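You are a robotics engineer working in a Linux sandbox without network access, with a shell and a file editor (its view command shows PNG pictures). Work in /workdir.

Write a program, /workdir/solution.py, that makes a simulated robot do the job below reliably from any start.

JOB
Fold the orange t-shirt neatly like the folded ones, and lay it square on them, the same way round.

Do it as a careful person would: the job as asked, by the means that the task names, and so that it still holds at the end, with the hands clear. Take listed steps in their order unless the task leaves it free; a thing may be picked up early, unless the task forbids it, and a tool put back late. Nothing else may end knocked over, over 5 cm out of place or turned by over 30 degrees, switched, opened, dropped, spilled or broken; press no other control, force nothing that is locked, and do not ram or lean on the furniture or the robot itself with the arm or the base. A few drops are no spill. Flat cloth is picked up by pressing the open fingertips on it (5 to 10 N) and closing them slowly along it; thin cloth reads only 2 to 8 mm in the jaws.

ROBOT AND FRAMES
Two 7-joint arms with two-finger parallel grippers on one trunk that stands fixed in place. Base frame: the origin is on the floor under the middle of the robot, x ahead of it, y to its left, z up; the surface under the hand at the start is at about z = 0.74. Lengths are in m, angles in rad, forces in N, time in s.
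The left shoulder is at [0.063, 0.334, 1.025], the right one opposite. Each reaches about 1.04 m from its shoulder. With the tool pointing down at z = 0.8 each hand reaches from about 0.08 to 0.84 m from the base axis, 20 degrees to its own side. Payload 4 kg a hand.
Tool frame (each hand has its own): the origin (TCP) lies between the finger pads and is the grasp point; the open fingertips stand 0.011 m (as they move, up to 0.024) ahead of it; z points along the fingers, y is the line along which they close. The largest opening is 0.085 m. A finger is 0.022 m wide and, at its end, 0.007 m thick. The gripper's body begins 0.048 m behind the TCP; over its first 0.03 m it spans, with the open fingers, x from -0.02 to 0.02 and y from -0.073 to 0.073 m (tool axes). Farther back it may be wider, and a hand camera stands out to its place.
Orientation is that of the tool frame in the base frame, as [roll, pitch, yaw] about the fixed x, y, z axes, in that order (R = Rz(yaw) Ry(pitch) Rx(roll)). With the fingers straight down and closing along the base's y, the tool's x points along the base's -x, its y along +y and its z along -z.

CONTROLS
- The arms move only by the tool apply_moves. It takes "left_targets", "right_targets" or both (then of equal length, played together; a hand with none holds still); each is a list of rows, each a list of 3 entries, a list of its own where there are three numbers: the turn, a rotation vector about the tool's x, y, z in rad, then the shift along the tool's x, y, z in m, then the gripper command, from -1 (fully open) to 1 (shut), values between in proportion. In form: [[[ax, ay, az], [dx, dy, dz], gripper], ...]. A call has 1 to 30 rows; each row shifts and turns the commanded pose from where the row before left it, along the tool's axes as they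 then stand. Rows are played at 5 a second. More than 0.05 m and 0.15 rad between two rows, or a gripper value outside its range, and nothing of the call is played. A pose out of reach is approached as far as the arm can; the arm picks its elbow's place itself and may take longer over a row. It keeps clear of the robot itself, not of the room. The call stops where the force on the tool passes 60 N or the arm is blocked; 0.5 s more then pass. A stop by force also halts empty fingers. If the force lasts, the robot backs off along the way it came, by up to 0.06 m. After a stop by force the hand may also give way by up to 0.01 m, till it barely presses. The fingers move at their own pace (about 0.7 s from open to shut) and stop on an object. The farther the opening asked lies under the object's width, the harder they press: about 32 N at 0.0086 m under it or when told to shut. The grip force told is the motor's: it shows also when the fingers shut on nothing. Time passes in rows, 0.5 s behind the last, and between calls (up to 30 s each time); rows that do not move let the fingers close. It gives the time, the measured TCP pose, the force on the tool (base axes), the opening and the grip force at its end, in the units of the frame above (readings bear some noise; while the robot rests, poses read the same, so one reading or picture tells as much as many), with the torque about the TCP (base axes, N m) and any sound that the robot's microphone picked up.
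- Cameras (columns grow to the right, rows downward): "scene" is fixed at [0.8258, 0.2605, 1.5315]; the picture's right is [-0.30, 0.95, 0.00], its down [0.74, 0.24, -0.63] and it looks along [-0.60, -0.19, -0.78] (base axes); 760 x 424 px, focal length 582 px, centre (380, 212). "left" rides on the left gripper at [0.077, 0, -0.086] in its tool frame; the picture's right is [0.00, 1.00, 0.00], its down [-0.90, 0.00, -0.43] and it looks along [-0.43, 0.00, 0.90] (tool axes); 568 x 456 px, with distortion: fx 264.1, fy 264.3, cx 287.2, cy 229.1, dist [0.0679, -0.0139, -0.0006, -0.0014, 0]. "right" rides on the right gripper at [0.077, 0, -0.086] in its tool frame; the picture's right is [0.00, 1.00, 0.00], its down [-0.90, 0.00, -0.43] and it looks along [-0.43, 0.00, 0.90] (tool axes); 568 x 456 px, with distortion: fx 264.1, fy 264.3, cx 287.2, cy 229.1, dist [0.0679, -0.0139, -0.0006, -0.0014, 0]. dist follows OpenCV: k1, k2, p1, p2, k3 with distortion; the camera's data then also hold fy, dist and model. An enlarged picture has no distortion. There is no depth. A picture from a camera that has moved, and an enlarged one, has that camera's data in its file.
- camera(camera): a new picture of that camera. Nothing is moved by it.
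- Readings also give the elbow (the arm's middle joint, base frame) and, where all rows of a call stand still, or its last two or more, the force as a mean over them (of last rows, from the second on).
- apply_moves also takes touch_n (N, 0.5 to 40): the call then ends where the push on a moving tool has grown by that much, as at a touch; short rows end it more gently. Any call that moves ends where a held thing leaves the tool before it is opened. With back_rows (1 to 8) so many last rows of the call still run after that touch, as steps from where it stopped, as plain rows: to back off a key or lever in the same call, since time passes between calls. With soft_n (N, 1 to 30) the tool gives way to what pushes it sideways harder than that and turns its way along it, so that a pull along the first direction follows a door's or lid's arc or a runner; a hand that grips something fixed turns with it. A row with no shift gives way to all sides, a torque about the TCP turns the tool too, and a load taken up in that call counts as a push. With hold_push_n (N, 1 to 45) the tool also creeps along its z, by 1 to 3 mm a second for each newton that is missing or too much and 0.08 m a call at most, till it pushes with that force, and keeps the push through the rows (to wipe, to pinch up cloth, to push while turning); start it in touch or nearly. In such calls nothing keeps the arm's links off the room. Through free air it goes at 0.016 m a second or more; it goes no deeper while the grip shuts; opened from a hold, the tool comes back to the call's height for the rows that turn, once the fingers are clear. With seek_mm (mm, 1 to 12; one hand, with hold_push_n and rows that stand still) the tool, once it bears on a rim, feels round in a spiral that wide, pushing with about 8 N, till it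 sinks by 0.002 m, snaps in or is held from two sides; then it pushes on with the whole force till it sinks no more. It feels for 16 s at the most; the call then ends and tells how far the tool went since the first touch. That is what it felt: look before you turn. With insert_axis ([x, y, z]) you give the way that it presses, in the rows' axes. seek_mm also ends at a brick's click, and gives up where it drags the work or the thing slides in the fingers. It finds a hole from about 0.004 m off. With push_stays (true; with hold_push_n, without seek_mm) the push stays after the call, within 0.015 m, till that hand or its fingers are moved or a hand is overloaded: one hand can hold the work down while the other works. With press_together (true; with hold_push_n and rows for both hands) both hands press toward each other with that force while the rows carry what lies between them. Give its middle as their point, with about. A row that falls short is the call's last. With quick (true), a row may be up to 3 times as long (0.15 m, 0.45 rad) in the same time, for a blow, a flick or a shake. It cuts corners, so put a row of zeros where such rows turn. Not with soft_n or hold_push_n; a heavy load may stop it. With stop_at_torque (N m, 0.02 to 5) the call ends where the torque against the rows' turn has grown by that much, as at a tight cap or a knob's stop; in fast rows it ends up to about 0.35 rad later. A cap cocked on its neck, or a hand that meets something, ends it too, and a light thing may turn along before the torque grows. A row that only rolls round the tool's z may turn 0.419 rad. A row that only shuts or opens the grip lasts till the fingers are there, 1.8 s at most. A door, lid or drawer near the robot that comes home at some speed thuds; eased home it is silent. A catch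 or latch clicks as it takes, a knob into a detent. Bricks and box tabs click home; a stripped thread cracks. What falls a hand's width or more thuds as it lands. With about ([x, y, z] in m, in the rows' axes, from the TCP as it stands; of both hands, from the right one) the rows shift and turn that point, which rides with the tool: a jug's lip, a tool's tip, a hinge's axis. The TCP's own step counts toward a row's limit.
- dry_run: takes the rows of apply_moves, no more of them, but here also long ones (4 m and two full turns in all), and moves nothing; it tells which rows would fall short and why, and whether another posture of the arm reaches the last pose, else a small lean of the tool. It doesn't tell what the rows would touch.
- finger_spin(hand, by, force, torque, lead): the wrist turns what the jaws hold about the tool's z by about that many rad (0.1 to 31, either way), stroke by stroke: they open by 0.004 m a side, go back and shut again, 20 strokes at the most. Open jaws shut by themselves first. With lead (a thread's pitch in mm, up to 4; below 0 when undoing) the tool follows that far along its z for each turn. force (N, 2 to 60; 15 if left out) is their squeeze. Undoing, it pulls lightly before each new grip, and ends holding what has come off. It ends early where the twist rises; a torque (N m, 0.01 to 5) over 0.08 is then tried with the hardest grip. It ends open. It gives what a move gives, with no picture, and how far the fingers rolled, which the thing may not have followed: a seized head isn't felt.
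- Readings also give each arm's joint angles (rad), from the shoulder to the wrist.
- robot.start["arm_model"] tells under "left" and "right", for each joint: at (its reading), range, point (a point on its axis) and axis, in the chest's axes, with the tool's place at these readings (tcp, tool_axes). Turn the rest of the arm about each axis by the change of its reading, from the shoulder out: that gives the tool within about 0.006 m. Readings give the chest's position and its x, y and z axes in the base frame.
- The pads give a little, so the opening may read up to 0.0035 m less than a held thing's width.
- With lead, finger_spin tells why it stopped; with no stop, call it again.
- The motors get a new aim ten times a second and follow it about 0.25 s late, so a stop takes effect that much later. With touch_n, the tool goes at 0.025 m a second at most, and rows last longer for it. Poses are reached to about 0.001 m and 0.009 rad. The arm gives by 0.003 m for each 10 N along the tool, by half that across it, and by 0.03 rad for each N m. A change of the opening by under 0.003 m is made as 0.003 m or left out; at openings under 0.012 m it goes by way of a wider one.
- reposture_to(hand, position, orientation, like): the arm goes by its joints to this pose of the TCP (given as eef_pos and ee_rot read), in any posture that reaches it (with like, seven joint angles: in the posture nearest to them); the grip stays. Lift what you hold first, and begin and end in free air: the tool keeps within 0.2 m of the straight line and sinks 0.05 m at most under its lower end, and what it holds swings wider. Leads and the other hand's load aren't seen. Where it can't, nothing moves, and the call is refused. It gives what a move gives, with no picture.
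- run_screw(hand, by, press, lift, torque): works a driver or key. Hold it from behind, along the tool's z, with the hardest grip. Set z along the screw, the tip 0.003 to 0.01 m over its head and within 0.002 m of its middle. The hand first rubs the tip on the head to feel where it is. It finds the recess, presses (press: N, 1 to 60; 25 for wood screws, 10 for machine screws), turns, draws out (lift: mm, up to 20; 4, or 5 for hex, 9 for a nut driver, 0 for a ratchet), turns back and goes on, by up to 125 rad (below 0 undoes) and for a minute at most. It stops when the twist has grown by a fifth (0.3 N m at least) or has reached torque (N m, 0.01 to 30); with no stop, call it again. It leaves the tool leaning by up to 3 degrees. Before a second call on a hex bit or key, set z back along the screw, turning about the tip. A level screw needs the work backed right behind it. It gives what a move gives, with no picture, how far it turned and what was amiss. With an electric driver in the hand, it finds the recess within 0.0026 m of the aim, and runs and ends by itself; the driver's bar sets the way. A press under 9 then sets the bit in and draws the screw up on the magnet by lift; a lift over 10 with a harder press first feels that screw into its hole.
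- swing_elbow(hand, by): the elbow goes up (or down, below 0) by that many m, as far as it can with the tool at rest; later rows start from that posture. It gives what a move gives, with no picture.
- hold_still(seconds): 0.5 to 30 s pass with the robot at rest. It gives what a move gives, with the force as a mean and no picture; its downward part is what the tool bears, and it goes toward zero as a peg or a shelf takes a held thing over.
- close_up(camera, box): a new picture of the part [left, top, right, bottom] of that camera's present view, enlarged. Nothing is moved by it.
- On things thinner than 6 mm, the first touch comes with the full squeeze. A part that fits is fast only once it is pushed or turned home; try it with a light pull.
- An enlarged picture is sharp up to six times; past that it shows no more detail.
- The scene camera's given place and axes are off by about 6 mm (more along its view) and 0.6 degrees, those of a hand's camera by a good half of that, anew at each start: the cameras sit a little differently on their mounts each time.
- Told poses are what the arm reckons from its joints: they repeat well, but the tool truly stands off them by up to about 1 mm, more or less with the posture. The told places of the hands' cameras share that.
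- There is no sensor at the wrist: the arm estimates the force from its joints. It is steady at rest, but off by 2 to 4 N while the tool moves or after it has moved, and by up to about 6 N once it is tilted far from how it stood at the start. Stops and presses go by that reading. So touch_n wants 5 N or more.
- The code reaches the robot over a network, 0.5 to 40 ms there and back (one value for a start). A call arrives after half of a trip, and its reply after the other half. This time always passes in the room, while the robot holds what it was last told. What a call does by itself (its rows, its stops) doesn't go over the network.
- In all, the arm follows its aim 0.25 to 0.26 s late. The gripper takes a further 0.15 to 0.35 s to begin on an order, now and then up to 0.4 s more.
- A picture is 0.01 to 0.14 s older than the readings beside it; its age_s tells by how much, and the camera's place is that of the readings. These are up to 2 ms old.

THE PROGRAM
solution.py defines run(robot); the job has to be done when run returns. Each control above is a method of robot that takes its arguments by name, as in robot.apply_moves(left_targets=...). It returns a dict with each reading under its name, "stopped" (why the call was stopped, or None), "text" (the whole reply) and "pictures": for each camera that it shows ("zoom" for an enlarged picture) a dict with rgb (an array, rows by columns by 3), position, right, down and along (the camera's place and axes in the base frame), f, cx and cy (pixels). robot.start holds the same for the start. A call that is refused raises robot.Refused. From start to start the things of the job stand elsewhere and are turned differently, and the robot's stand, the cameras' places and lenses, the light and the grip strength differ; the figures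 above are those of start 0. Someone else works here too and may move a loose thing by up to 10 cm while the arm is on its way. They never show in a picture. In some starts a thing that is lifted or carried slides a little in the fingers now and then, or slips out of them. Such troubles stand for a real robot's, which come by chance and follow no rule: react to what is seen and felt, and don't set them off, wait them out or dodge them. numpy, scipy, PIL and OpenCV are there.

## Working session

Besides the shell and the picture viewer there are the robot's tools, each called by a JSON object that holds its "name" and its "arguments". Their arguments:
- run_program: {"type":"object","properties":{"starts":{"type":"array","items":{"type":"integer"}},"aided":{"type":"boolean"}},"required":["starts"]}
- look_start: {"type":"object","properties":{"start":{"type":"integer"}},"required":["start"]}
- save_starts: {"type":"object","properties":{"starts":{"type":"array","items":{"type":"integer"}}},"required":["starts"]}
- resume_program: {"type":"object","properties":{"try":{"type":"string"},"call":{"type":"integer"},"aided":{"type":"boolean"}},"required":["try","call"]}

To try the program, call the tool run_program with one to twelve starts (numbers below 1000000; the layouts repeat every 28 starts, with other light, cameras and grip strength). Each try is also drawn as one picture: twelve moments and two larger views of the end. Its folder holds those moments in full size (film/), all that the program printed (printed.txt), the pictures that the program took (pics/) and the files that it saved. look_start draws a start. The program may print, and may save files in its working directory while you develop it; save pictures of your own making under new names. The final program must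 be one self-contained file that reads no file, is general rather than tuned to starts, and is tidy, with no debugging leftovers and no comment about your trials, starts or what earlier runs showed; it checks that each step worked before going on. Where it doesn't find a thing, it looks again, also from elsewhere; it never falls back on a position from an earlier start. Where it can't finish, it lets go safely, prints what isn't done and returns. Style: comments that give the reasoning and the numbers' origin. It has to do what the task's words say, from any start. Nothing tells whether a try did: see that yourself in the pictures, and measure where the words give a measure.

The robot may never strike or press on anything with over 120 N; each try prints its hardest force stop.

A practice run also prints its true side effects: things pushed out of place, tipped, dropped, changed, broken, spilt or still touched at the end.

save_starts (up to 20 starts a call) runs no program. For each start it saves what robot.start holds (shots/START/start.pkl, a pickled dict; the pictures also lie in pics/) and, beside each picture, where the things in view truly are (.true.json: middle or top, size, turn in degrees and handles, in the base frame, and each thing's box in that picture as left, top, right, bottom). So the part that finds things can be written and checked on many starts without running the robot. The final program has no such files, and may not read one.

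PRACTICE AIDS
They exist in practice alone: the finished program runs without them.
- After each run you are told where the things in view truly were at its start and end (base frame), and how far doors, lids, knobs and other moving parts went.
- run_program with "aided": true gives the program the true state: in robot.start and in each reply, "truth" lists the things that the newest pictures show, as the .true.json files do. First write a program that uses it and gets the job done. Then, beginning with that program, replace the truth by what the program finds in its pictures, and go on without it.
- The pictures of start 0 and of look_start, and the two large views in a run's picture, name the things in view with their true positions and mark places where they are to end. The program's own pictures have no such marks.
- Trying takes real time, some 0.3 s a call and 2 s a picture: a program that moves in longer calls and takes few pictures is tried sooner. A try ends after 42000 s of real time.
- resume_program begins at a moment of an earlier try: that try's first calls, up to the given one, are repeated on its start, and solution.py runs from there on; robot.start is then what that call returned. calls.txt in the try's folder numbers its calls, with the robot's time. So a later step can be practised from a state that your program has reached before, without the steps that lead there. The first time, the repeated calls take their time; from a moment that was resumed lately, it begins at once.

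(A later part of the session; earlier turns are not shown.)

```bash
cd /workdir/dev; cat src/d_job.py
```

```text
# ---------------------------------------------------------------- the job

# The shirt as it lies flat, measured in pictures from above.
SHIRT_LENGTH, SHIRT_WIDTH = 0.68, 0.47
OPEN, DEPTH, SHEETS, TURN_Y, TURN_Z, LANE = 0.07, 0.0035, 0.0054, 0.0, 0.0, 0.13


class Job:
    def __init__(self, robot):
        self.arms = Arms(robot)
        self.pile = self.view = self.shirt = None       # the last look and the shirt's mask in it
        self.near = self.far = None                     # x of the table's edges
        self.shirt_y = None                             # where to look for the shirt
        self.grasps = {}

    # ---- looking

    def scan(self, hand, y):
        """Three overlapping pictures that cover the table's depth."""
        pictures = []
        for x in (0.62, 0.40, 0.90):
            self.arms.travel(hand, *view_pose(hand, (x, y)))
            pictures.append(self.arms.picture(hand))
        return pictures

    def park(self, hand, y):
        self.arms.travel(hand, *view_pose(hand, (0.58, SIDE[hand] * max(0.33, SIDE[hand] * y + 0.45))))

    def survey(self):
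        """Find the table, the pile and the shirt. Of two orange things the squarer is the pile."""
        for left, right in ((0.3, -0.25), (0.5, -0.1), (0.15, -0.45)):
            self.park("right", left)
            pictures = self.scan("left", left) + self.scan("right", right)
            view = TopView(pictures)
            patches = sorted(view.patches()[:2], key=lambda mask: box_of(mask)[3])
            if len(patches) == 2 and all(view.cut_off(mask) < 0.02 for mask in patches):
                self.near, self.far = find_table(pictures, GRID[patches[0] | patches[1]])
                self.shirt_y = GRID[patches[0]][:, 1].mean()
                if self.look_at_pile(box_of(patches[1])[0]):
                    return
        raise Trouble("the shirt and the pile were not both found")

    def pile_pictures(self, centre):
        """Two pictures 0.16 apart, the second nearer the shoulder, so that it is in reach too."""
        self.park("left", centre[1])
        outward = np.sign(centre[1] - SHOULDER["right"][1])
        position, turn = view_pose("right", centre + [0, 0.08 * outward])
        pictures = []
        for shift in (0.0, -0.16 * outward):
            self.arms.travel("right", position + [0, shift, 0], turn)
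            pictures.append(self.arms.picture("right"))
        return pictures

    def look_at_pile(self, rough):
        """Measure the pile; where it isn't wholly in view, centre on what is and look again."""
        for _ in range(3):
            pictures = self.pile_pictures(rough.origin)
            pile = measure_pile(pictures, rough)
            if pile:
                self.pile = pile
                return True
            boxes = [box_of(mask)[0] for mask in TopView(pictures).patches()]
            near = [box for box in boxes if np.linalg.norm(box.origin - rough.origin) < 0.15]
            if not near:
                break
            rough = near[0]
        return False

    def look(self):
        """Look at the shirt from above; from elsewhere if it lies to one side or doesn't show."""
        for shift in (0.0, 0.0, 0.3, -0.3):
            y = self.shirt_y + shift
            self.park("right", y)
            view = TopView(self.scan("left", y), pile=self.pile)
            if view.patches():
                self.view, self.shirt = view, view.patches()[0]
                self.shirt_y = GRID[self.shirt][:, 1].mean()
                if abs(self.shirt_y - y) < 0.15:
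                    return
        raise Trouble("the shirt is not to be seen")

    def side_edge(self, frame, side, start, end):
        """The shirt's left (1) or right (-1) edge between two distances behind a frame's origin,
        as (slope, offset) in that frame, or None where the pile or the table's edge hides it."""
        ahead = -np.arange(start, end, 0.01)
        ahead = ahead[frame.point(ahead, 0)[:, 0] > self.near + 0.03]
        return straight_line(ahead, side * self.view.edge(self.shirt, frame.point(ahead, 0), side * frame.left))

    def collar(self):
        """The collar's middle. Where a tip is turned over, the neckline makes no bay; the
        shoulders still slope away from it, so the middle of the farthest 0.025 serves."""
        collar = find_collar(self.shirt, 0)
        cloth = GRID[self.shirt]
        end = cloth[:, 0].max()
        if collar is None or collar[0] < end - 0.03:
            collar = np.array([end, cloth[cloth[:, 0] > end - 0.025, 1].mean()])
        return collar

    def flat_frame(self):
        """The frame at the collar of the shirt if it lies flat, collar away from the robot; or None."""
        collar = self.collar()
        frame = Frame(collar, 0)
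        # Between 0.32 and 0.52 behind the collar the outline is the body's, clear of the sleeves.
        edges = {side: self.side_edge(frame, side, 0.32, 0.52) for side in (1, -1)}
        edges = {side: np.polyval(line, -0.42) for side, line in edges.items() if line}
        if not edges or len(edges) == 2 and edges[1] - edges[-1] < 0.85 * SHIRT_WIDTH:
            return None
        middle = np.mean([edge - side * SHIRT_WIDTH / 2 for side, edge in edges.items()])
        frame = Frame(collar, azimuth_of([0.42, -middle]))
        # Shoulders that lie flat end 0.03 behind the collar's tips at the fold lines.
        shoulders = self.view.edge(self.shirt, frame.point(0, np.array([-0.5, 0.5]) * self.pile.width), frame.ahead)
        return frame if abs(frame.heading) < 20 and not np.any(shoulders < -0.07) else None

    def doubled_frame(self):
        """The frame on the cross fold, behind the collar, and its distance from the collar;
        None unless the shirt lies doubled to the pile's length."""
        frame, left = Frame(self.collar(), 0), np.arange(-0.15, 0.19, 0.01)
        fold = straight_line(left, self.view.edge(self.shirt, frame.point(0, left), -frame.ahead))
        if not fold:
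            return None
        heading = np.degrees(np.arctan(fold[0]))
        length = fold[1] * np.cos(np.radians(heading))
        if abs(heading) > 15 or abs(length - self.pile.length) > 0.03:
            return None
        return Frame(frame.origin - length * direction(heading), heading), length

    def lies_as_seen(self):
        """Whether the outline round both pinches, now seen from close by, is where it was.
        The view from so low differs in up to a fifth of the cells where cloth is heaped."""
        for hand, grasp in self.grasps.items():
            view = TopView([self.arms.picture(hand)], pile=self.pile)
            window = view.seen & self.view.seen & (np.linalg.norm(GRID - grasp.xy, axis=-1) < 0.11)
            window &= GRID[..., 0] > self.near
            if np.count_nonzero(window & (view.orange != self.shirt)) > 0.2 * np.count_nonzero(window):
                return False
        return True

    # ---- pinching, carrying, letting go

    def take(self, plan, opening, depth=0.002, thickness=0.0):
        """Pinch the shirt with both hands where `plan` says, in its order. If the shirt was moved
        while they were on their way, look and plan anew."""
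        self.grasps, confirmed = plan(), False
        for looks_left in (2, 1, 0):
            if max(grasp.excess for grasp in self.grasps.values()) > 0.02:
                raise Trouble("the shirt lies out of reach")
            if next(iter(self.grasps)) == "right":
                self.park("left", self.shirt_y)
            for hand, grasp in self.grasps.items():
                self.arms.travel(hand, *hover_pose(hand, grasp.xy, grasp.z + 0.2, grasp.turn, self.other_arm(hand)), opening)
                self.arms.go({hand: grasp.pose(0.09)})
            if confirmed or not looks_left or self.lies_as_seen():
                break
            self.rise(0.1)
            self.look()
            earlier, self.grasps = self.grasps, plan()
            confirmed = all(np.linalg.norm(earlier[hand].xy - self.grasps[hand].xy) < 0.015 for hand in HANDS)
        self.pinch(opening, depth, thickness)

    def other_arm(self, hand):
        other = HANDS[hand == "left"]
        return arm_points(other, *self.arms.aim[other][:2])

    def pinch(self, opening, first, thickness):
        """Press the fingertips on the cloth, close them along it and lift by 0.03.
        A path that ends 2 mm under the table's top presses with 4 to 10 N, as the arm gives.
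        Rows that only close would each wait for the fingers, so they also sway by half a mm."""
        hands = HANDS
        for depth in (first, first + 0.0007, first + 0.0014):
            def at(height, width, shift=0.0):
                return {hand: (*self.grasps[hand].pose(height, shift), width) for hand in hands}
            if depth > first:
                opening = min(opening + 0.007, FULL_OPENING)
                self.arms.go(at(0.01, 0), at(0.01, opening), at(0.03, opening), at(0.05, opening), at(0.05, opening))
            rows = round(opening / 0.013)
            closing = [at(-depth, opening * max(0, 1 - row / rows), 0.0005 * (-1) ** row) for row in range(1, rows + 5)]
            self.arms.go(at(0.05, opening), at(0.01 - depth, opening), at(-depth, opening), *closing, at(0.015, 0), at(0.03, 0))
            hands = [hand for hand in HANDS if not self.arms.holds(hand) or self.arms.reading[hand + "_gripper_width"] < thickness]
            if not hands:
                return
        for hand in hands:
            if not self.arms.holds(hand):
                raise Trouble(f"the {hand} hand cannot pinch the cloth")

    def carry(self, *stops, step=Arms.ROW_SHIFT):
        self.arms.go(*stops, step=step)
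        for hand in HANDS:
            if not self.arms.holds(hand):
                raise Trouble(f"the cloth slipped from the {hand} hand")

    def abreast(self, frame, half, z, turns):
        """The stop with the hands `half` to either side of a frame's origin, and clear of the pile.
        `turns` holds their orientations for a frame that faces along x."""
        stop = {}
        for hand in HANDS:
            xy = frame.point(0, SIDE[hand] * half)
            height = max(z, self.pile.top + 0.02) if self.pile.covers(xy, 0.02) else z
            floor = self.pile.top if self.pile.covers(xy, 0.15) else TABLE
            stop[hand] = carry_pose(hand, xy, height, spin(frame.heading) @ turns[hand], floor)
        return stop

    def farthest(self, frame, ahead, half, z, turns):
        """The largest distance along a frame, up to `ahead`, at which both hands reach abreast."""
        for ahead in ahead - np.arange(0, 0.5, 0.01):
            stop = self.abreast(Frame(frame.point(ahead, 0), frame.heading), half, z, turns)
            if all(strain(hand, *stop[hand]) == 0 for hand in HANDS):
                break
        return ahead

    def let_go(self, outward):
        """Open a little and leave sideways over the cloth's edge, so that the finger that is
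        inside the fold doesn't lift it."""
        start = {hand: self.arms.aim[hand] for hand in HANDS}
        self.arms.go(*({hand: (position + [*(out * outward), up], turn, 0.035) for hand, (position, turn, _) in start.items()}
                       for out, up in ((0, 0.001), (0.001, 0.002), (0.002, 0.003), (0.015, 0.005), (0.025, 0.015), (0.03, 0.035))))
        self.rise(0.08)

    def rise(self, height):
        """Lift both hands. Where they stand in line, the near one has reached in under the other
        arm, and withdraws toward its own side."""
        stop, other = {}, None
        in_line = abs(self.arms.aim["left"][0][1] - self.arms.aim["right"][0][1]) < 0.15
        for hand in self.grasps:
            position, turn, _ = self.arms.aim[hand]
            tip = position + TIP_AHEAD * turn[:, 2]
            aside = 0.22 * SIDE[hand] if in_line and stop else 0.0
            stop[hand] = hover_pose(hand, tip[:2] + [0, aside], tip[2] + height, turn, other)
            other = arm_points(hand, *stop[hand])
        self.arms.go(stop)

    # ---- the steps

    def lane(self, clearance, least=0.0):
        """The y of a line along x that lies `clearance` left of the pile, and not right of `least`."""
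        return max(least, self.pile.corners()[:, 1].max() + clearance)

    def spread(self):
        """Hang the shirt by its outermost tips and lay it down away from the robot, hem first."""
        def plan():
            # 0.024 inside the outline, both fingers stand on cloth.
            return {hand: Grasp(hand, outermost(self.shirt, direction(90 * SIDE[hand]), 0.024), 90 * SIDE[hand]) for hand in HANDS}
        self.take(plan, 0.04)
        turns = {hand: tool(self.grasps[hand].yaw) for hand in HANDS}
        line = Frame((0, self.lane(0.31, 0.05)), 0)
        start = self.near + 0.10

        def at(x, height, half=0.26):
            # The sleeve ends are 0.57 apart, less what the pinches gather.
            x = self.farthest(line, min(x, self.far - 0.12), half, TABLE + height, turns)
            return self.abreast(Frame(line.point(x, 0), 0), half, TABLE + height, turns)
        # From the sleeves the hem hangs 0.54 lower. Leading by more than the hands sink drags it flat.
        self.carry(at(start + 0.15, 0.29, 0.24), at(start + 0.03, 0.58), at(start, 0.55), at(start + 0.05, 0.48),
                   at(start + 0.30, 0.36), at(start + 0.50, 0.10), at(start + 0.52, 0.05))
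        self.let_go(line.ahead)
        self.shirt_y = line.origin[1]

    def lay_flat(self):
        """Hang the shirt by its hem corners, swing the collar out and draw the hem back over the table."""
        def plan():
            corners = {hand: outermost(self.shirt, direction(135 * SIDE[hand]), 0.0) for hand in HANDS}
            hem = Frame((0, 0), np.clip(azimuth_of(corners["left"] - corners["right"]) - 90, -30, 30))
            # The fingers close along the hem: 0.016 keeps their width on cloth, 0.012 more their opening.
            return {hand: Grasp(hand, outermost(self.shirt, direction(hem.heading + 135 * SIDE[hand]), 0.016)
                                - SIDE[hand] * 0.012 * hem.left, hem.heading) for hand in HANDS}
        self.take(plan, 0.04)
        hem = self.grasps["left"].xy - self.grasps["right"].xy
        # A corner may lie turned under, so the hem is not pulled wider than it lay.
        half = np.clip(np.linalg.norm(hem), SHIRT_WIDTH - 0.12, SHIRT_WIDTH - 0.055) / 2
        turns = {hand: tool(self.grasps[hand].yaw - np.clip(azimuth_of(hem) - 90, -30, 30)) for hand in HANDS}
        line = Frame((0, self.lane(0.28)), 0)

        def at(x, height):
            return self.abreast(Frame(line.point(x, 0), 0), half, TABLE + height, turns)
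        # The collar is to land so far out that the hem stays on the table after a last drag of
        # 0.06. What the reach lacks, a swing makes up: the collar goes on by about 0.35 s times
        # the speed at which the hands stop.
        hang, drag = SHIRT_LENGTH + 0.025, 0.06
        landing = self.near + SHIRT_LENGTH + drag
        turning = self.farthest(line, min(landing - 0.05, self.far - 0.11), half, TABLE + hang, turns)
        step = np.clip((landing - 0.12 - turning) / 0.35 * 0.2, Arms.ROW_SHIFT, 0.09)
        landing = min(landing, turning + 0.35 * step / 0.2)
        end = max(landing - drag - SHIRT_LENGTH + 0.02, self.near - 0.03, 0.2)
        self.carry(at(min(GRID[self.shirt][:, 0].min() + 0.1, turning - 0.3), 0.3), at(turning - 0.3, hang))
        self.carry(at(turning, hang), at(turning, hang), at(turning - 0.04, hang - 0.17), step=step)
        self.carry(at((turning + end) / 2, 0.33), at(end + 0.08, 0.06), at(end, 0.025))
        self.let_go(-line.ahead)
        self.shirt_y = line.origin[1]

    def double(self):
        """Lift the shirt at the cross fold and lay it down again with its lower half underneath."""
        def plan():
            frame = self.flat_frame()
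            if not frame:
                raise Trouble("the shirt does not lie flat")
            # The bend takes up 6 mm of the length.
            fold = Frame(frame.point(-self.pile.length - 0.006, 0), frame.heading)
            points, grasps = fold.point(np.linspace(-0.025, 0.025, 6), 0), {}
            for hand in HANDS:
                way = SIDE[hand] * fold.left
                edges = self.view.edge(self.shirt, points, way)
                edge = np.nanmedian(edges) if np.isfinite(edges).any() else SHIRT_WIDTH / 2 - 0.02
                grasps[hand] = Grasp(hand, fold.origin + (edge - 0.018) * way, azimuth_of(way))
            return grasps
        self.take(plan, 0.04)
        left, right = (self.grasps[hand].xy for hand in HANDS)
        fold, half = Frame((left + right) / 2, azimuth_of(left - right) - 90), np.linalg.norm(left - right) / 2 + 0.002
        turns = {hand: tool(self.grasps[hand].yaw - fold.heading) for hand in HANDS}
        # Beside the pile if both hands reach the left fold line there; else partly on it.
        line = Frame((0, min(self.lane(0.26, -0.05), self.lane(0.13, LANE))), 0)
        hang, end = TABLE + self.pile.length + 0.06, self.near + 0.08
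        start = self.farthest(line, end + 0.40, half, hang, turns)
        lift = [self.abreast(Frame(fold.point(ahead, 0), fold.heading), half, z, turns) for ahead, z in ((0.01, TABLE + 0.1), (0.04, hang - 0.05))]
        self.carry(*lift, *(self.abreast(Frame(line.point(start - before, 0), 0), half, hang, turns) for before in (0.03, 0.01, 0, 0)))
        self.carry(*(self.abreast(Frame(line.point(min(start, end + before), 0), 0), half, TABLE + height, turns)
                     for before, height in ((0.38, 0.37), (0.31, 0.28), (0.23, 0.2), (0.06, 0.06), (0, 0.02))))
        self.let_go(-line.ahead)
        self.shirt_y = line.origin[1]

    def path_onto_pile(self, grasps, line, length):
        """The stops that take the left fold line over the pile to its right edge, and back down to its left."""
        pile = self.pile
        goal = Frame(pile.point(-length / 2, -pile.width / 2), pile.heading)
        gathered = OPEN / 2
        body = pile.width + 0.008 - gathered
        stations = [(line, -0.04, TABLE + 0.13), (line, -0.15, pile.top + body + 0.08)]
        stations += [(goal, left, pile.top + height) for left, height in (
            (0.25, body + 0.08), (0.08, body + 0.045), (0.02 + TURN_Y, body + 0.012 + TURN_Z), (TURN_Y, body + TURN_Z), (TURN_Y, body + TURN_Z),
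            (0.02 + TURN_Y, body - 0.01 + TURN_Z), (0.11, body - 0.09), (0.18, body - 0.17), (pile.width - 0.025, 0.022))]
        stops = []
        for frame, left, z in stations:
            stop, other = {}, None
            for (hand, grasp), taut in zip(grasps.items(), (0.003, -0.003)):
                xy = frame.point(line.local(grasp.xy)[0] + taut, left)
                stop[hand] = carry_pose(hand, xy, z, spin(frame.heading - line.heading) @ grasp.turn, pile.top, other)
                other = arm_points(hand, *stop[hand])
            stops.append(stop)
        return stops

    def fold_onto_pile(self):
        """Hang the doubled shirt by its left fold line and lay it on the pile in a zigzag."""
        stops = None

        def plan():
            nonlocal stops
            doubled = self.doubled_frame()
            if not doubled:
                raise Trouble("the shirt does not lie doubled")
            frame, length = doubled
            line = Frame(frame.point(0, self.pile.width / 2 + 0.003), frame.heading)
            shoulder = self.view.edge(self.shirt, line.origin[None], line.ahead)[0]
            far_end = np.nanmin([shoulder, SHIRT_LENGTH - length - 0.006])
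            options = []
            for far, near in (HANDS[::-1], HANDS):
                grasps = {far: Grasp(far, line.point(far_end - 0.03, 0), line.heading)}
                above = arm_points(far, *grasps[far].pose(0.06))
                grasps[near] = Grasp(near, line.point(0.022, 0), line.heading, stations=((0, 0.06, above),))
                path = self.path_onto_pile(grasps, line, length)
                excess = max(max(strain(far, *stop[far]), strain(near, *stop[near], arm_points(far, *stop[far]))) for stop in path)
                options.append((excess + sum(grasp.cost for grasp in grasps.values()), grasps, path))
                LOG('   option', far, round(excess, 3), [(round(g.excess, 3), round(g.yaw), g.lean) for g in grasps.values()], round(length, 3), round(frame.heading, 1), round(shoulder, 3))
            _, grasps, stops = min(options, key=lambda option: option[0])
            return grasps
        self.take(plan, OPEN, DEPTH, SHEETS)
        self.carry(*stops[:3])
        self.carry(*stops[3:7], step=0.03)
        self.carry(*stops[7:], step=0.03)
        self.let_go(self.pile.left)

    # ---- the order of the steps, with their checks

    def do(self):
        self.survey()
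        self.look()
        self.spread()
        self.look()
        self.lay_flat()
        self.look()
        self.double()
        self.look()
        self.fold_onto_pile()
        self.pile_pictures(self.pile.origin)


def run(robot):
    Job(robot).do()
```

```bash
cd /workdir; tail -n 30 runs/025_start18/log.txt | cut -c1-260; echo; cat runs/025_start18/printed.txt | tail -n 30 | cut -c1-250; echo; cat dev/hooks.py; cat dev/devrun.py; cat dev/var.py; cat dev/build.sh
```

```text
>> look
#58 [ 2421s] t=116.6 apply11 l [0.254, 0.202, 0.893] w=0.0352 F=[0.5, 0.2, 0.7] r [0.518, -0.449, 1.204] w=0.0847 F=[-0.6, -1.1, -2.4] 
       J [0.87, 0.09, 0.31, 2.36, -0.04, 0.72, -0.55] [-0.14, 0.3, 0.22, 1.01, -0.12, 1.69, 0.33]
#59 [ 2427s] t=119.2 apply10 l [0.536, 0.034, 1.185] w=0.0851 F=[-0.3, 0.5, -1.1] r [0.518, -0.449, 1.203] w=0.0847 F=[-1.9, 0.0, -0.8] 
       J [0.77, 0.52, 0.37, 0.74, -0.1, 1.72, -0.49] [-0.14, 0.3, 0.22, 1.02, -0.12, 1.69, 0.33]
#60 camera left
#61 [ 2433s] t=120.7 apply5 l [0.333, 0.0, 1.194] w=0.0851 F=[0.8, 0.4, 0.1] r [0.518, -0.449, 1.203] w=0.0847 F=[-1.5, -0.1, -0.6] 
       J [1.18, 0.2, 0.27, 1.17, 0.08, 1.66, -0.91] [-0.14, 0.3, 0.22, 1.01, -0.12, 1.69, 0.33]
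#62 camera left
#63 [ 2445s] t=123.9 apply9 l [0.694, 0.117, 1.159] w=0.0851 F=[2.3, -0.2, -0.9] r [0.518, -0.449, 1.203] w=0.0847 F=[-0.8, 0.4, -0.9] 
       J [0.55, 0.57, 0.34, 0.84, -0.06, 1.3, -0.3] [-0.14, 0.3, 0.22, 1.01, -0.12, 1.69, 0.33]
#64 camera left
>> double
>> take
#65 [ 2458s] t=127.9 apply12 l [0.588, 0.227, 0.956] w=0.04 F=[0.3, -0.7, 0.9] r [0.518, -0.449, 1.203] w=0.0847 F=[-2.0, -1.5, -1.6] 
       J [0.53, 0.65, 0.62, 1.32, -0.38, 1.28, -1.47] [-0.14, 0.3, 0.22, 1.01, -0.12, 1.69, 0.33]
#66 [ 2463s] t=129.1 apply3 l [0.59, 0.227, 0.847] w=0.04 F=[-0.3, 0.5, 1.2] r [0.518, -0.449, 1.203] w=0.0847 F=[-1.3, -0.7, -1.3] 
       J [0.5, 0.77, 0.56, 1.48, -0.46, 1.01, -1.4] [-0.14, 0.3, 0.22, 1.01, -0.12, 1.69, 0.33]
#67 [ 2470s] t=132.2 apply12 l [0.589, 0.227, 0.847] w=0.04 F=[0.7, 2.3, 0.4] r [0.59, -0.209, 0.964] w=0.0407 F=[-1.8, 0.2, -2.9] 
       J [0.51, 0.77, 0.56, 1.48, -0.46, 1.01, -1.4] [0.44, 0.63, 0.39, 1.27, -0.24, 1.29, -1.62]
#68 [ 2473s] t=133.3 apply3 l [0.589, 0.227, 0.847] w=0.04 F=[1.3, 1.5, 1.0] r [0.589, -0.209, 0.854] w=0.0407 F=[-0.9, 0.6, -1.6] 
       J [0.51, 0.77, 0.56, 1.48, -0.46, 1.01, -1.4] [0.43, 0.75, 0.36, 1.44, -0.28, 1.01, -1.58]
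>> lies_as_seen
#69 camera left
#70 camera right
   seen True
#71 [ 2502s] t=135.0 apply12 l [0.59, 0.226, 0.765] w=0.0405 F=[0.9, -0.2, 2.8] r [0.589, -0.209, 0.768] w=0.0407 F=[-0.9, -0.2, 0.0] ['stops so far: 1, the hardest at 60 N', 'stopped in row 3 (left hand): the force on the tool passed its limit at 60 N (the re
       J [0.48, 0.9, 0.51, 1.53, -0.55, 0.85, -1.34] [0.41, 0.88, 0.32, 1.49, -0.33, 0.84, -1.54]
       T {'centre': [0.635, 0.004, 0.744], 'corners': [[0.838, -0.295, 0.754], [0.851, 0.288, 0.751], [0.279, 0.221, 0.743], [0.277, -0.228, 0.744]], 'top_z': 0.767, 'own_corners': [[0.293, 0.207, 0.745], [0.277, -0.228, 0.744], [0.844, -0.251, 0.742], [0.823,
TROUBLE stopped in row 3 (left hand): the force on the tool passed its limit at 60 N (the readings are from after the stop); the commanded pose is now the measured one

TROUBLE stopped in row 3 (left hand): the force on the tool passed its limit at 60 N (the readings are from after the stop); the commanded pose is now the measured one



# ================= development hooks =================
import time as _time, pickle as _pickle
_T0 = _time.time()
def LOG(*a):
    with open('log.txt', 'a') as f: print(*a, file=f)
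class Logged:
    def __init__(self, robot):
        self._r = robot; self.start = robot.start; self.Refused = robot.Refused; self.n = 0; self.lastT = None
    def __getattr__(self, name):
        fn = getattr(self._r, name)
        def call(**kw):
            self.n += 1
            try: r = fn(**kw)
            except self.Refused as e:
                LOG('REFUSED', name, str(e)[:200]); raise
            if name in ('camera', 'close_up'): LOG(f'#{self.n} {name} {kw["camera"]}'); return r
            extra = [l[:200] for l in r["text"].split("\n") if not l.startswith(("time:", "left_", "right_", "chest")) and "joints allow" not in l]
            n = len(kw.get('left_targets') or kw.get('right_targets') or [])
            LOG(f"#{self.n} [{_time.time()-_T0:5.0f}s] t={r['time']} {name[:5]}{n}", *[f"{h[0]} {np.round(r[h+'_eef_pos'],3).tolist()} w={r[h+'_gripper_width']} F={np.round(r[h+'_ft_force'],1).tolist()}" for h in HANDS], extra or '')
            LOG('       J', *[np.round(r[h+'_joint angles'],2).tolist() for h in HANDS])
            for t in r.get('truth', []) or []:
                if isinstance(t, dict) and t['name'] == 'orange t-shirt':
                    s = str({k: v for k, v in t.items() if k not in ('name', 'box')})
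                    if s != self.lastT: LOG('       T', s)
                    self.lastT = s
            return r
        return call
IDS = {0: [0.8258, 0.2605, 1.5315], 1: [0.6479, 0.6174, 1.2846], 2: [0.9334, -0.0858, 1.3889], 3: [0.8486, -0.0703, 1.4157], 4: [0.8846, 0.1993, 1.3932], 5: [0.8543, 0.3874, 1.3026], 6: [0.9449, -0.1682, 1.3278], 7: [0.9678, -0.1361, 1.3455], 8: [0.8452, 0.3076, 1.4359], 9: [0.1201, -0.3737, 1.4048], 10: [0.7722, -0.2762, 1.435], 11: [0.6558, -0.3373, 1.3404], 12: [0.8667, -0.2659, 1.3509], 13: [0.7577, 0.3821, 1.4451], 14: [0.8978, -0.1532, 1.3711], 15: [0.8518, 0.0021, 1.5064], 16: [0.7939, 0.2441, 1.4439], 17: [0.8714, 0.2983, 1.3339], 18: [0.7764, -0.2526, 1.5277], 19: [0.1356, 0.799, 1.4776], 20: [0.0984, 0.2656, 1.5024], 21: [0.846, 0.1335, 1.3803], 22: [0.8311, 0.3033, 1.3656], 23: [0.8742, 0.1007, 1.3895], 24: [0.7723, 0.1186, 1.5125], 25: [0.9667, -0.1523, 1.3084], 26: [0.8919, 0.1399, 1.4427], 27: [0.9261, 0.2455, 1.4113]}
def variant(robot):
    p = np.array(robot.start['pictures']['scene']['position'])
    return min(IDS, key=lambda k: np.linalg.norm(p - IDS[k]))
def _wrap(name):
    fn = getattr(Job, name)
    def w(self, *a, **k):
        global STEP
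        if name in ('spread', 'lay_flat', 'double', 'fold_onto_pile'): STEP = name
        LOG('>>', name); r = fn(self, *a, **k)
        if name == 'look_at_pile': LOG('   pile', r, np.round(self.pile.origin, 3), round(self.pile.heading, 1), np.round([self.pile.length, self.pile.width, self.pile.top], 3), 'table', self.near, self.far)
        if name == 'lies_as_seen': LOG('   seen', r)
        if name == 'take': LOG('   grasps', {h: (np.round(g.xy, 3).tolist(), round(g.yaw), round(float(np.degrees(np.arccos(min(1, -g.turn[2, 2]))))), round(g.excess, 3)) for h, g in self.grasps.items()})
        if name == 'carry' and STEP in ('fold_onto_pile', 'double'):
            for c in (('scene', 'left', 'right') if STEP != 'double' else ('scene',)): self.arms.robot.camera(camera=c)
        return r
    setattr(Job, name, w)
STEP = None
for _n in ('look_at_pile', 'lies_as_seen', 'take', 'spread', 'lay_flat', 'double', 'fold_onto_pile', 'look', 'carry'): _wrap(_n)
_run = run
def run(robot):
    r = Logged(robot)
    setup(r)
    try: _run(r)
    except Trouble as e: print('TROUBLE', e); LOG('TROUBLE', e)
def setup(robot):
    global LANE
    v = variant(robot)
    if v in (25, 24, 1): LANE = 0.0
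    LOG('variant', v, LANE)
#!/bin/bash
cd /workdir; cat dev/src/[a-z]_*.py > dev/final.py; cat dev/final.py dev/hooks.py dev/devrun.py ${1:-dev/var.py} > solution.py
```

```bash
cd /workdir; for s in 11 15; do tail -n 14 runs/025_start$s/log.txt | cut -c1-260; echo; done; ls runs/025_start11 runs/025_start11/pics | head -80; cat dev/stages.py dev/fin.py dev/trace.py
```

```text
#79 [ 3274s] t=158.2 apply1 l [0.418, 0.398, 0.899] w=0.0357 F=[0.6, -0.9, 1.0] r [0.517, -0.33, 1.203] w=0.0853 F=[2.2, 1.1, -0.3] 
       J [-0.06, 0.33, 0.16, 2.0, -0.07, 0.82, -1.3] [0.0, 0.25, 0.01, 1.08, -0.01, 1.66, 0.01]
#80 [ 3284s] t=161.1 apply12 l [0.558, 0.183, 1.202] w=0.0848 F=[-0.2, 0.1, -0.5] r [0.517, -0.33, 1.203] w=0.0853 F=[1.9, 0.3, 0.1] 
       J [0.23, 0.44, -0.18, 0.81, 0.14, 1.75, -0.35] [0.0, 0.25, 0.01, 1.08, -0.01, 1.66, 0.01]
#81 camera left
#82 [ 3290s] t=162.6 apply5 l [0.337, 0.183, 1.201] w=0.0848 F=[1.5, 0.4, 0.1] r [0.518, -0.33, 1.203] w=0.0853 F=[1.4, 0.1, -0.4] 
       J [0.28, -0.08, -0.25, 1.45, 0.06, 1.63, -0.52] [0.0, 0.25, 0.01, 1.08, -0.01, 1.66, 0.01]
#83 camera left
#84 [ 3299s] t=165.1 apply9 l [0.72, 0.229, 1.166] w=0.0848 F=[0.9, 0.9, 0.4] r [0.517, -0.33, 1.203] w=0.0853 F=[1.7, 0.1, -0.6] 
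       J [0.15, 0.61, -0.11, 0.71, 0.16, 1.42, -0.22] [0.0, 0.25, 0.01, 1.08, -0.01, 1.66, 0.01]
#85 camera left
>> fold_onto_pile
>> take
TROUBLE the shirt does not lie doubled

#78 [ 3352s] t=163.8 apply12 l [0.37, 0.559, 0.9] w=0.0352 F=[1.9, -0.9, 1.6] r [0.518, -0.331, 1.203] w=0.0848 F=[0.9, -0.9, -1.8] 
       J [-0.44, 0.37, 0.27, 1.94, -0.13, 0.86, -0.8] [-0.12, 0.26, -0.16, 1.07, 0.04, 1.66, -0.02]
#79 [ 3362s] t=166.7 apply12 l [0.557, 0.334, 1.204] w=0.0848 F=[1.3, 0.0, -0.3] r [0.518, -0.331, 1.203] w=0.0848 F=[1.5, -0.1, -2.0] 
       J [-0.08, 0.37, -0.11, 0.91, 0.04, 1.72, -0.01] [-0.11, 0.26, -0.16, 1.07, 0.04, 1.66, -0.03]
#80 camera left
#81 [ 3370s] t=168.4 apply5 l [0.337, 0.336, 1.205] w=0.0848 F=[1.9, -1.3, 1.7] r [0.518, -0.331, 1.203] w=0.0848 F=[2.0, -0.3, -1.2] 
       J [-0.15, -0.18, -0.08, 1.52, -0.03, 1.65, 0.07] [-0.11, 0.26, -0.16, 1.07, 0.04, 1.66, -0.03]
#82 camera left
#83 [ 3381s] t=171.6 apply9 l [0.718, 0.334, 1.169] w=0.0848 F=[-0.2, -0.8, 0.9] r [0.518, -0.331, 1.203] w=0.0851 F=[1.0, 0.3, -2.4] 
       J [-0.07, 0.57, -0.13, 0.77, 0.08, 1.38, -0.03] [-0.11, 0.26, -0.16, 1.07, 0.04, 1.66, -0.03]
#84 camera left
>> fold_onto_pile
>> take
TROUBLE the shirt does not lie doubled

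runs/025_start11:
calls.txt
film
film.png
log.txt
pics
printed.txt
solution.py

runs/025_start11/pics:
000_left.json
000_left.png
000_right.json
000_right.png
000_scene.json
000_scene.png
007_left.json
007_left.png
009_left.json
009_left.png
011_left.json
011_left.png
014_right.json
014_right.png
016_right.json
016_right.png
018_right.json
018_right.png
022_right.json
022_right.png
024_right.json
024_right.png
028_left.json
028_left.png
030_left.json
030_left.png
033_left.json
033_left.png
039_left.json
039_left.png
040_right.json
040_right.png
052_left.json
052_left.png
054_left.json
054_left.png
056_left.json
056_left.png
063_left.json
063_left.png
064_right.json
064_right.png
077_left.json
077_left.png
079_left.json
079_left.png
081_left.json
081_left.png
087_left.json
087_left.png
088_right.json
088_right.png
093_scene.json
093_scene.png
095_scene.json
095_scene.png
102_left.json
102_left.png
104_left.json
104_left.png
107_left.json
107_left.png
# stages.py RUN k [starts]: top view at the k-th look of each run (k may be a list a,b,c)
import sys,re
exec(open('/workdir/dev/t1.py').read())
def looks(d):
    """lists of pictures for each '>> look'"""
    fs=sorted(glob.glob(d+'/pics/*.png')); fs=[f for f in fs if '/000_' not in f]
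    out=[];cur=None;i=0
    for l in open(d+'/log.txt'):
        if l.startswith('>> '): 
            cur=[] ; out.append((l.split()[1],cur))
        elif re.match(r'#\d+ camera',l):
            if cur is not None and i<len(fs): cur.append(fs[i])
            i+=1
    return out
if __name__=='__main__':
    out=[]
    ds=sorted(glob.glob(f'/workdir/runs/{sys.argv[1]}_start*'),key=lambda d:int(d.split('start')[1]))
    ks=[int(k) for k in sys.argv[2].split(',')]
    for d in ds:
        s=int(d.split('start')[1])
        if len(sys.argv)>3 and str(s) not in sys.argv[3:]: continue
        L=[c for n,c in looks(d) if n=='look']
        for k in ks:
            if k>=len(L): continue
            ps=[load(f) for f in L[k] if 'left' in f][-3:]
            im=colour(ps); y=ps[0]['position'][1]
            im=np.clip(im*(200/np.percentile(im[...,0][im[...,0]>0],92)),0,255).astype(np.uint8)
            out.append(label(crop(im,0.15,1.13,y-0.36,y+0.36),f'{s} look{k}'))
    save('p.jpg',tile(out,int(os.environ.get('C',6)),int(os.environ.get('H',400))))
# fin.py RUN [starts]: the packet from above, with the true pile outline
import sys,re
exec(open('/workdir/dev/t1.py').read())
def truth_pile(s):
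    for t in true(s%28):
        if t['name'].startswith('folded'): return t
def pile_from_log(d):
    ls=[l for l in open(d+'/log.txt') if l.startswith('   pile')]
    v=[float(x) for x in re.findall(r'-?\d+\.?\d*',ls[-1])]
    return Pile(v[:2],v[2],*v[3:6])
def fine(ps,fr,z,res=0.001,ha=0.25,hl=0.21):
    a,l=np.meshgrid(np.arange(ha,-ha,-res),np.arange(hl,-hl,-res),indexing='ij'); P=fr.point(a,l)
    fin=np.zeros(a.shape); im=np.zeros((*a.shape,3),np.uint8)
    for p in ps:
        u,v,f=project(p,P,z); m=f>fin; im[m]=cv2.remap(p['rgb'],u,v,cv2.INTER_CUBIC)[m]; fin[m]=f[m]
    def px(q):
        aa,ll=fr.local(q); return np.round(np.c_[(hl-ll)/res,(ha-aa)/res]).astype(np.int32)
    return im,px
if __name__=='__main__':
    out=[]
    ds=sorted(glob.glob(f'/workdir/runs/{sys.argv[1]}_start*'),key=lambda d:int(d.split('start')[1]))
    for d in ds:
        s=int(d.split('start')[1])
        if len(sys.argv)>2 and str(s) not in sys.argv[2:]: continue
        if re.search('TROUBLE|Traceback',open(d+'/printed.txt').read()): continue
        ps=pics(os.path.basename(d)); r=[p for k,p in ps.items() if 'right' in k]
        pile=pile_from_log(d)
        im,px=fine(r[-2:],pile,0.79)
        im=np.clip(im*(200/np.percentile(im[...,0],80)),0,255).astype(np.uint8)
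        cv2.polylines(im,[px(pile.corners())],True,(0,255,255),1)
        out.append(label(im,str(s)+' '+' '.join(open(d+'/log.txt').readline().split()[2:8] if 'variant' in open(d+'/log.txt').readline() else [])))
    save('p.jpg',tile(out,4))
# trace.py RUN [starts]: hands and cloth corners in the last step, in the pile's frame (ahead, left of right edge, height over 0.779)
import sys,re,ast
exec(open('/workdir/dev/fin.py').read().split("if __name__")[0])
for d in sorted(glob.glob(f'/workdir/runs/{sys.argv[1]}_start*'),key=lambda d:int(d.split('start')[1])):
    s=d.split('start')[1]
    if len(sys.argv)>2 and s not in sys.argv[2:]: continue
    T=open(d+'/log.txt').read()
    if '>> fold_onto_pile' not in T or 'option' not in T: continue
    pile=pile_from_log(d); print('==',s,np.round(pile.origin,3),round(pile.heading,1),pile.length,pile.width,pile.top)
    def f(p):
        a,l=pile.local(np.array(p[:2])); return f'({a*1000:4.0f},{(l+pile.width/2)*1000:4.0f},{(p[2]-0.779)*1000:4.0f})'
    L=T[T.rindex('>> fold_onto_pile'):]; L=L[L.index('>> carry'):].split('\n'); hands=''
    for l in L:
        m=re.match(r'(#\d+).* l (\[.*?\]).* r (\[.*?\])',l)
        if m: hands=m[1]+' L'+f(eval(m[2]))+' R'+f(eval(m[3]))
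        if l.startswith('       T'):
            t=ast.literal_eval(l.strip()[2:]); print(hands,'hemL',f(t['own_corners'][0]),'hemR',f(t['own_corners'][1]),'slR',f(t['own_corners'][2]),'slL',f(t['own_corners'][3]),'neck',f(t['neck']))
```

```bash
cd /workdir; grep -n "   pile" runs/025_start18/log.txt; cat dev/t1.py; H=520 C=3 python dev/stages.py 025 2,3 18 11 15
```

```text
36:   pile True [ 0.56  -0.459] 6.6 [0.357 0.276 0.771] table 0.2680000000000001 1.086000000000001
import sys; sys.path.insert(0,'/workdir/dev')
import vw, glob, json, os
from vw import load, tile, label, save
src=''.join(open('/workdir/dev/src/'+f).read() for f in sorted(os.listdir('/workdir/dev/src')) if f.endswith('.py'))
exec(src)
def pics(run): return {os.path.basename(f)[:-4]: load(f) for f in sorted(glob.glob(f'/workdir/runs/{run}/pics/*.png'))}
def colour(ps, z=CLOTH):
    fin=np.zeros(GRID.shape[:2]); im=np.zeros((*fin.shape,3),np.uint8)
    for p in ps:
        u,v,f=project(p,GRID,z); m=f>fin; im[m]=cv2.remap(p['rgb'],u,v,cv2.INTER_LINEAR)[m]; fin[m]=f[m]
    return im
def outline(im,m,c=(0,255,0)):
    im[m&~ndimage.binary_erosion(m)]=c; return im
def dot(im,p,c=(0,0,255),r=3):
    q=np.round((np.asarray(p)-GRID[0,0])/CELL).astype(int); cv2.circle(im,(int(q[1]),int(q[0])),r,c,-1)
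def line(im,a,b,c=(0,255,255)):
    q=np.round((np.array([a,b])-GRID[0,0])/CELL).astype(int); cv2.line(im,(int(q[0,1]),int(q[0,0])),(int(q[1,1]),int(q[1,0])),c,1)
def crop(im,x0,x1,y0,y1):
    i=lambda v,k:max(0,int(round((v-GRID[0,0,k])/CELL)))
    return np.ascontiguousarray(im[i(x0,0):i(x0,0)+int((x1-x0)/CELL),i(y0,1):i(y0,1)+int((y1-y0)/CELL)][::-1,::-1])
def true(s): return json.load(open(glob.glob(f'/workdir/shots/{s}/pics/*scene.true.json')[0]))['things']
SS=[8,10,11,12,13,14,15,17,19,20,21,26]
```

View /workdir/v/p.jpg

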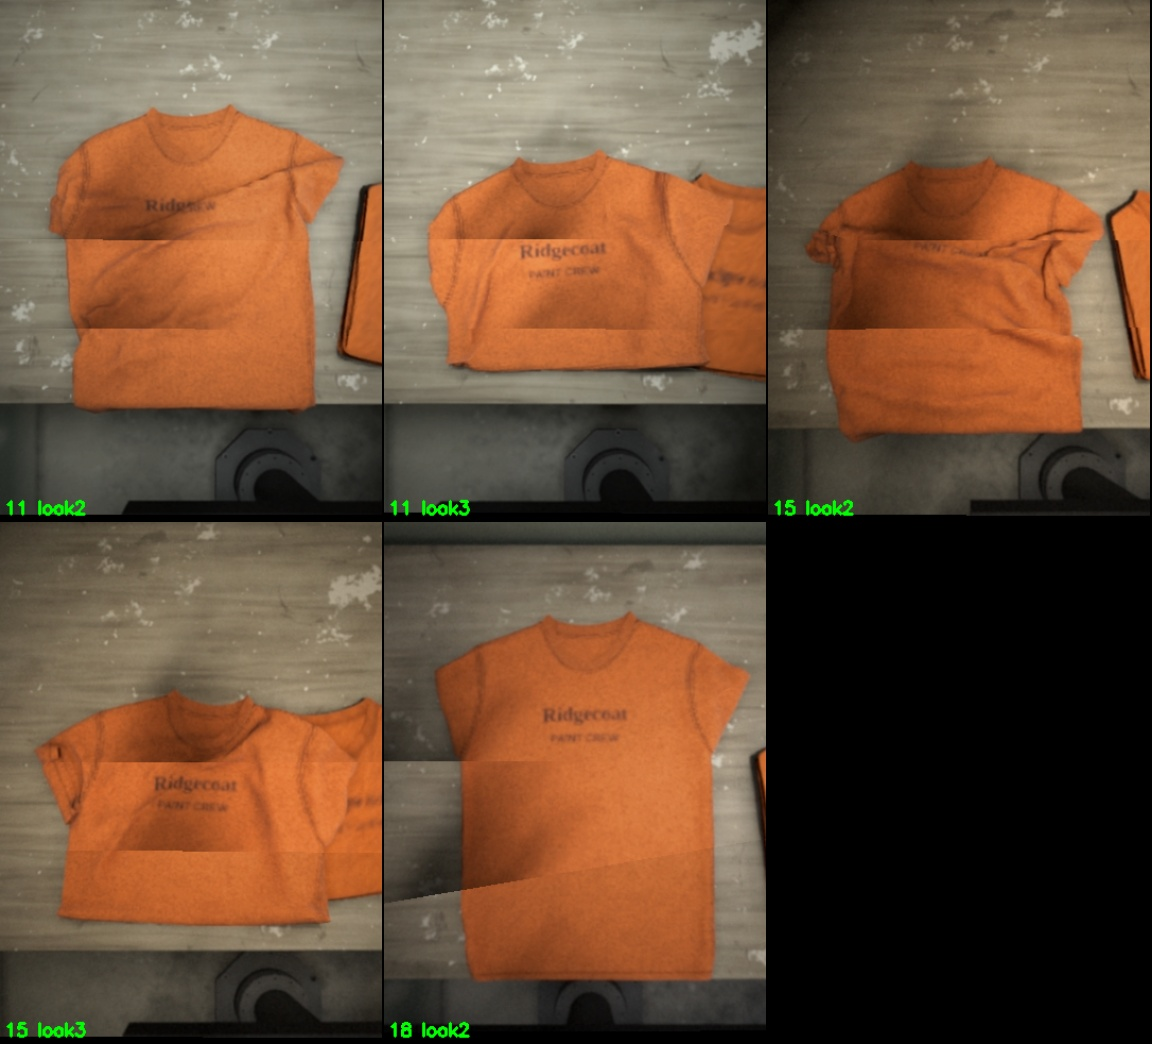

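```bash
cd /workdir; grep -v "^       [JT]" runs/025_start18/log.txt | sed -n '45,75p' | cut -c1-420; grep -h -o "\['.*" runs/025_*/log.txt | grep -v "^\['stops so far" | cut -c1-200 | sed 's/[0-9.]\+/N/g' | sort | uniq -c | sort -rn | head -20
```

```text
#35 [ 1073s] t=65.3 apply30 l [0.787, 0.31, 0.961] w=0.0064 F=[0.7, 0.5, -0.7] r [0.786, -0.21, 0.962] w=0.0035 F=[1.1, 1.1, -3.4] 
#36 [ 1192s] t=67.0 apply5 l [0.879, 0.31, 0.813] w=0.0064 F=[1.0, -0.8, -1.4] r [0.879, -0.209, 0.814] w=0.0035 F=[-1.9, 0.1, -3.0] 
#37 [ 1324s] t=69.9 apply6 l [0.906, 0.31, 0.842] w=0.0356 F=[0.8, 0.6, -2.0] r [0.907, -0.21, 0.849] w=0.0356 F=[-1.6, 0.5, -4.0] ['left hand out of reach, approached as far as the arm can: row 6 (row 6: joint 4 at its end (1 is at the shoulder); short by 0.007 m and 0.0 rad)']
#38 [ 1340s] t=72.2 apply3 l [0.846, 0.312, 0.92] w=0.0356 F=[1.5, 0.3, -0.9] r [0.849, -0.216, 0.928] w=0.0356 F=[-1.2, 0.3, -3.3] 
>> look
#39 [ 1348s] t=75.1 apply12 l [0.846, 0.312, 0.92] w=0.0356 F=[-0.1, 1.4, -1.7] r [0.517, -0.401, 1.202] w=0.0851 F=[-0.4, 2.2, -1.4] 
#40 [ 1356s] t=78.3 apply12 l [0.544, 0.065, 1.192] w=0.0847 F=[1.1, 0.7, 1.3] r [0.518, -0.401, 1.202] w=0.0851 F=[0.0, -0.7, -2.4] 
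#41 camera left
#42 [ 1362s] t=80.0 apply5 l [0.333, 0.05, 1.194] w=0.0847 F=[0.2, 0.8, -0.2] r [0.518, -0.4, 1.202] w=0.0851 F=[-1.8, -0.2, 0.1] 
#43 camera left
#44 [ 1375s] t=83.2 apply9 l [0.694, 0.149, 1.158] w=0.0847 F=[1.5, -0.8, -0.7] r [0.518, -0.4, 1.202] w=0.0851 F=[-2.1, 0.3, -1.1] 
#45 camera left
>> lay_flat
>> take
#46 [ 1385s] t=86.5 apply7 l [0.48, 0.258, 0.955] w=0.0405 F=[0.0, 1.2, 0.7] r [0.518, -0.4, 1.202] w=0.0851 F=[-1.0, -0.5, -0.1] 
#47 [ 1392s] t=87.8 apply3 l [0.48, 0.258, 0.845] w=0.0405 F=[0.5, 1.2, 0.4] r [0.518, -0.4, 1.202] w=0.0851 F=[-0.6, -0.5, 0.5] 
#48 [ 1400s] t=90.7 apply8 l [0.48, 0.258, 0.845] w=0.0405 F=[1.0, 0.7, 0.9] r [0.473, -0.148, 0.963] w=0.0407 F=[-2.5, 1.1, -0.9] 
#49 [ 1403s] t=91.8 apply3 l [0.48, 0.258, 0.845] w=0.0405 F=[-0.1, 0.0, 1.2] r [0.472, -0.149, 0.853] w=0.0407 F=[-0.3, 0.5, -0.4] 
>> lies_as_seen
#50 camera left
#51 camera right
   seen True
#52 [ 1638s] t=97.8 apply12 l [0.48, 0.258, 0.785] w=0.0033 F=[1.5, -0.3, -0.1] r [0.473, -0.149, 0.794] w=0.0059 F=[0.1, -0.1, -1.5] 
   grasps {'left': ([0.482, 0.26], 0, 0, 0.0), 'right': ([0.472, -0.148], 0, 0, 0.0)}
>> carry
#53 [ 1929s] t=102.7 apply17 l [0.62, 0.211, 1.459] w=0.0033 F=[-0.8, -1.1, -2.1] r [0.626, -0.209, 1.467] w=0.004 F=[-1.1, 0.6, -4.2] 
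>> carry
#54 [ 2086s] t=105.8 apply12 l [0.877, 0.21, 1.291] w=0.0033 F=[0.7, -0.1, -2.9] r [0.882, -0.208, 1.296] w=0.004 F=[0.6, 0.5, -3.5] 
>> carry
#55 [ 2338s] t=110.4 apply19 l [0.287, 0.202, 0.779] w=0.0033 F=[-0.3, -0.1, 0.5] r [0.288, -0.204, 0.788] w=0.004 F=[-0.1, 1.6, -1.3] 
#56 [ 2408s] t=112.1 apply6 l [0.256, 0.201, 0.814] w=0.0352 F=[1.0, 0.0, -0.2] r [0.258, -0.204, 0.824] w=0.0348 F=[0.1, -1.0, -2.1] 
      4 ['left hand out of reach, approached as far as the arm can: row N (row N: joint N at its end (N is at the shoulder); short by N m and N rad)']
```

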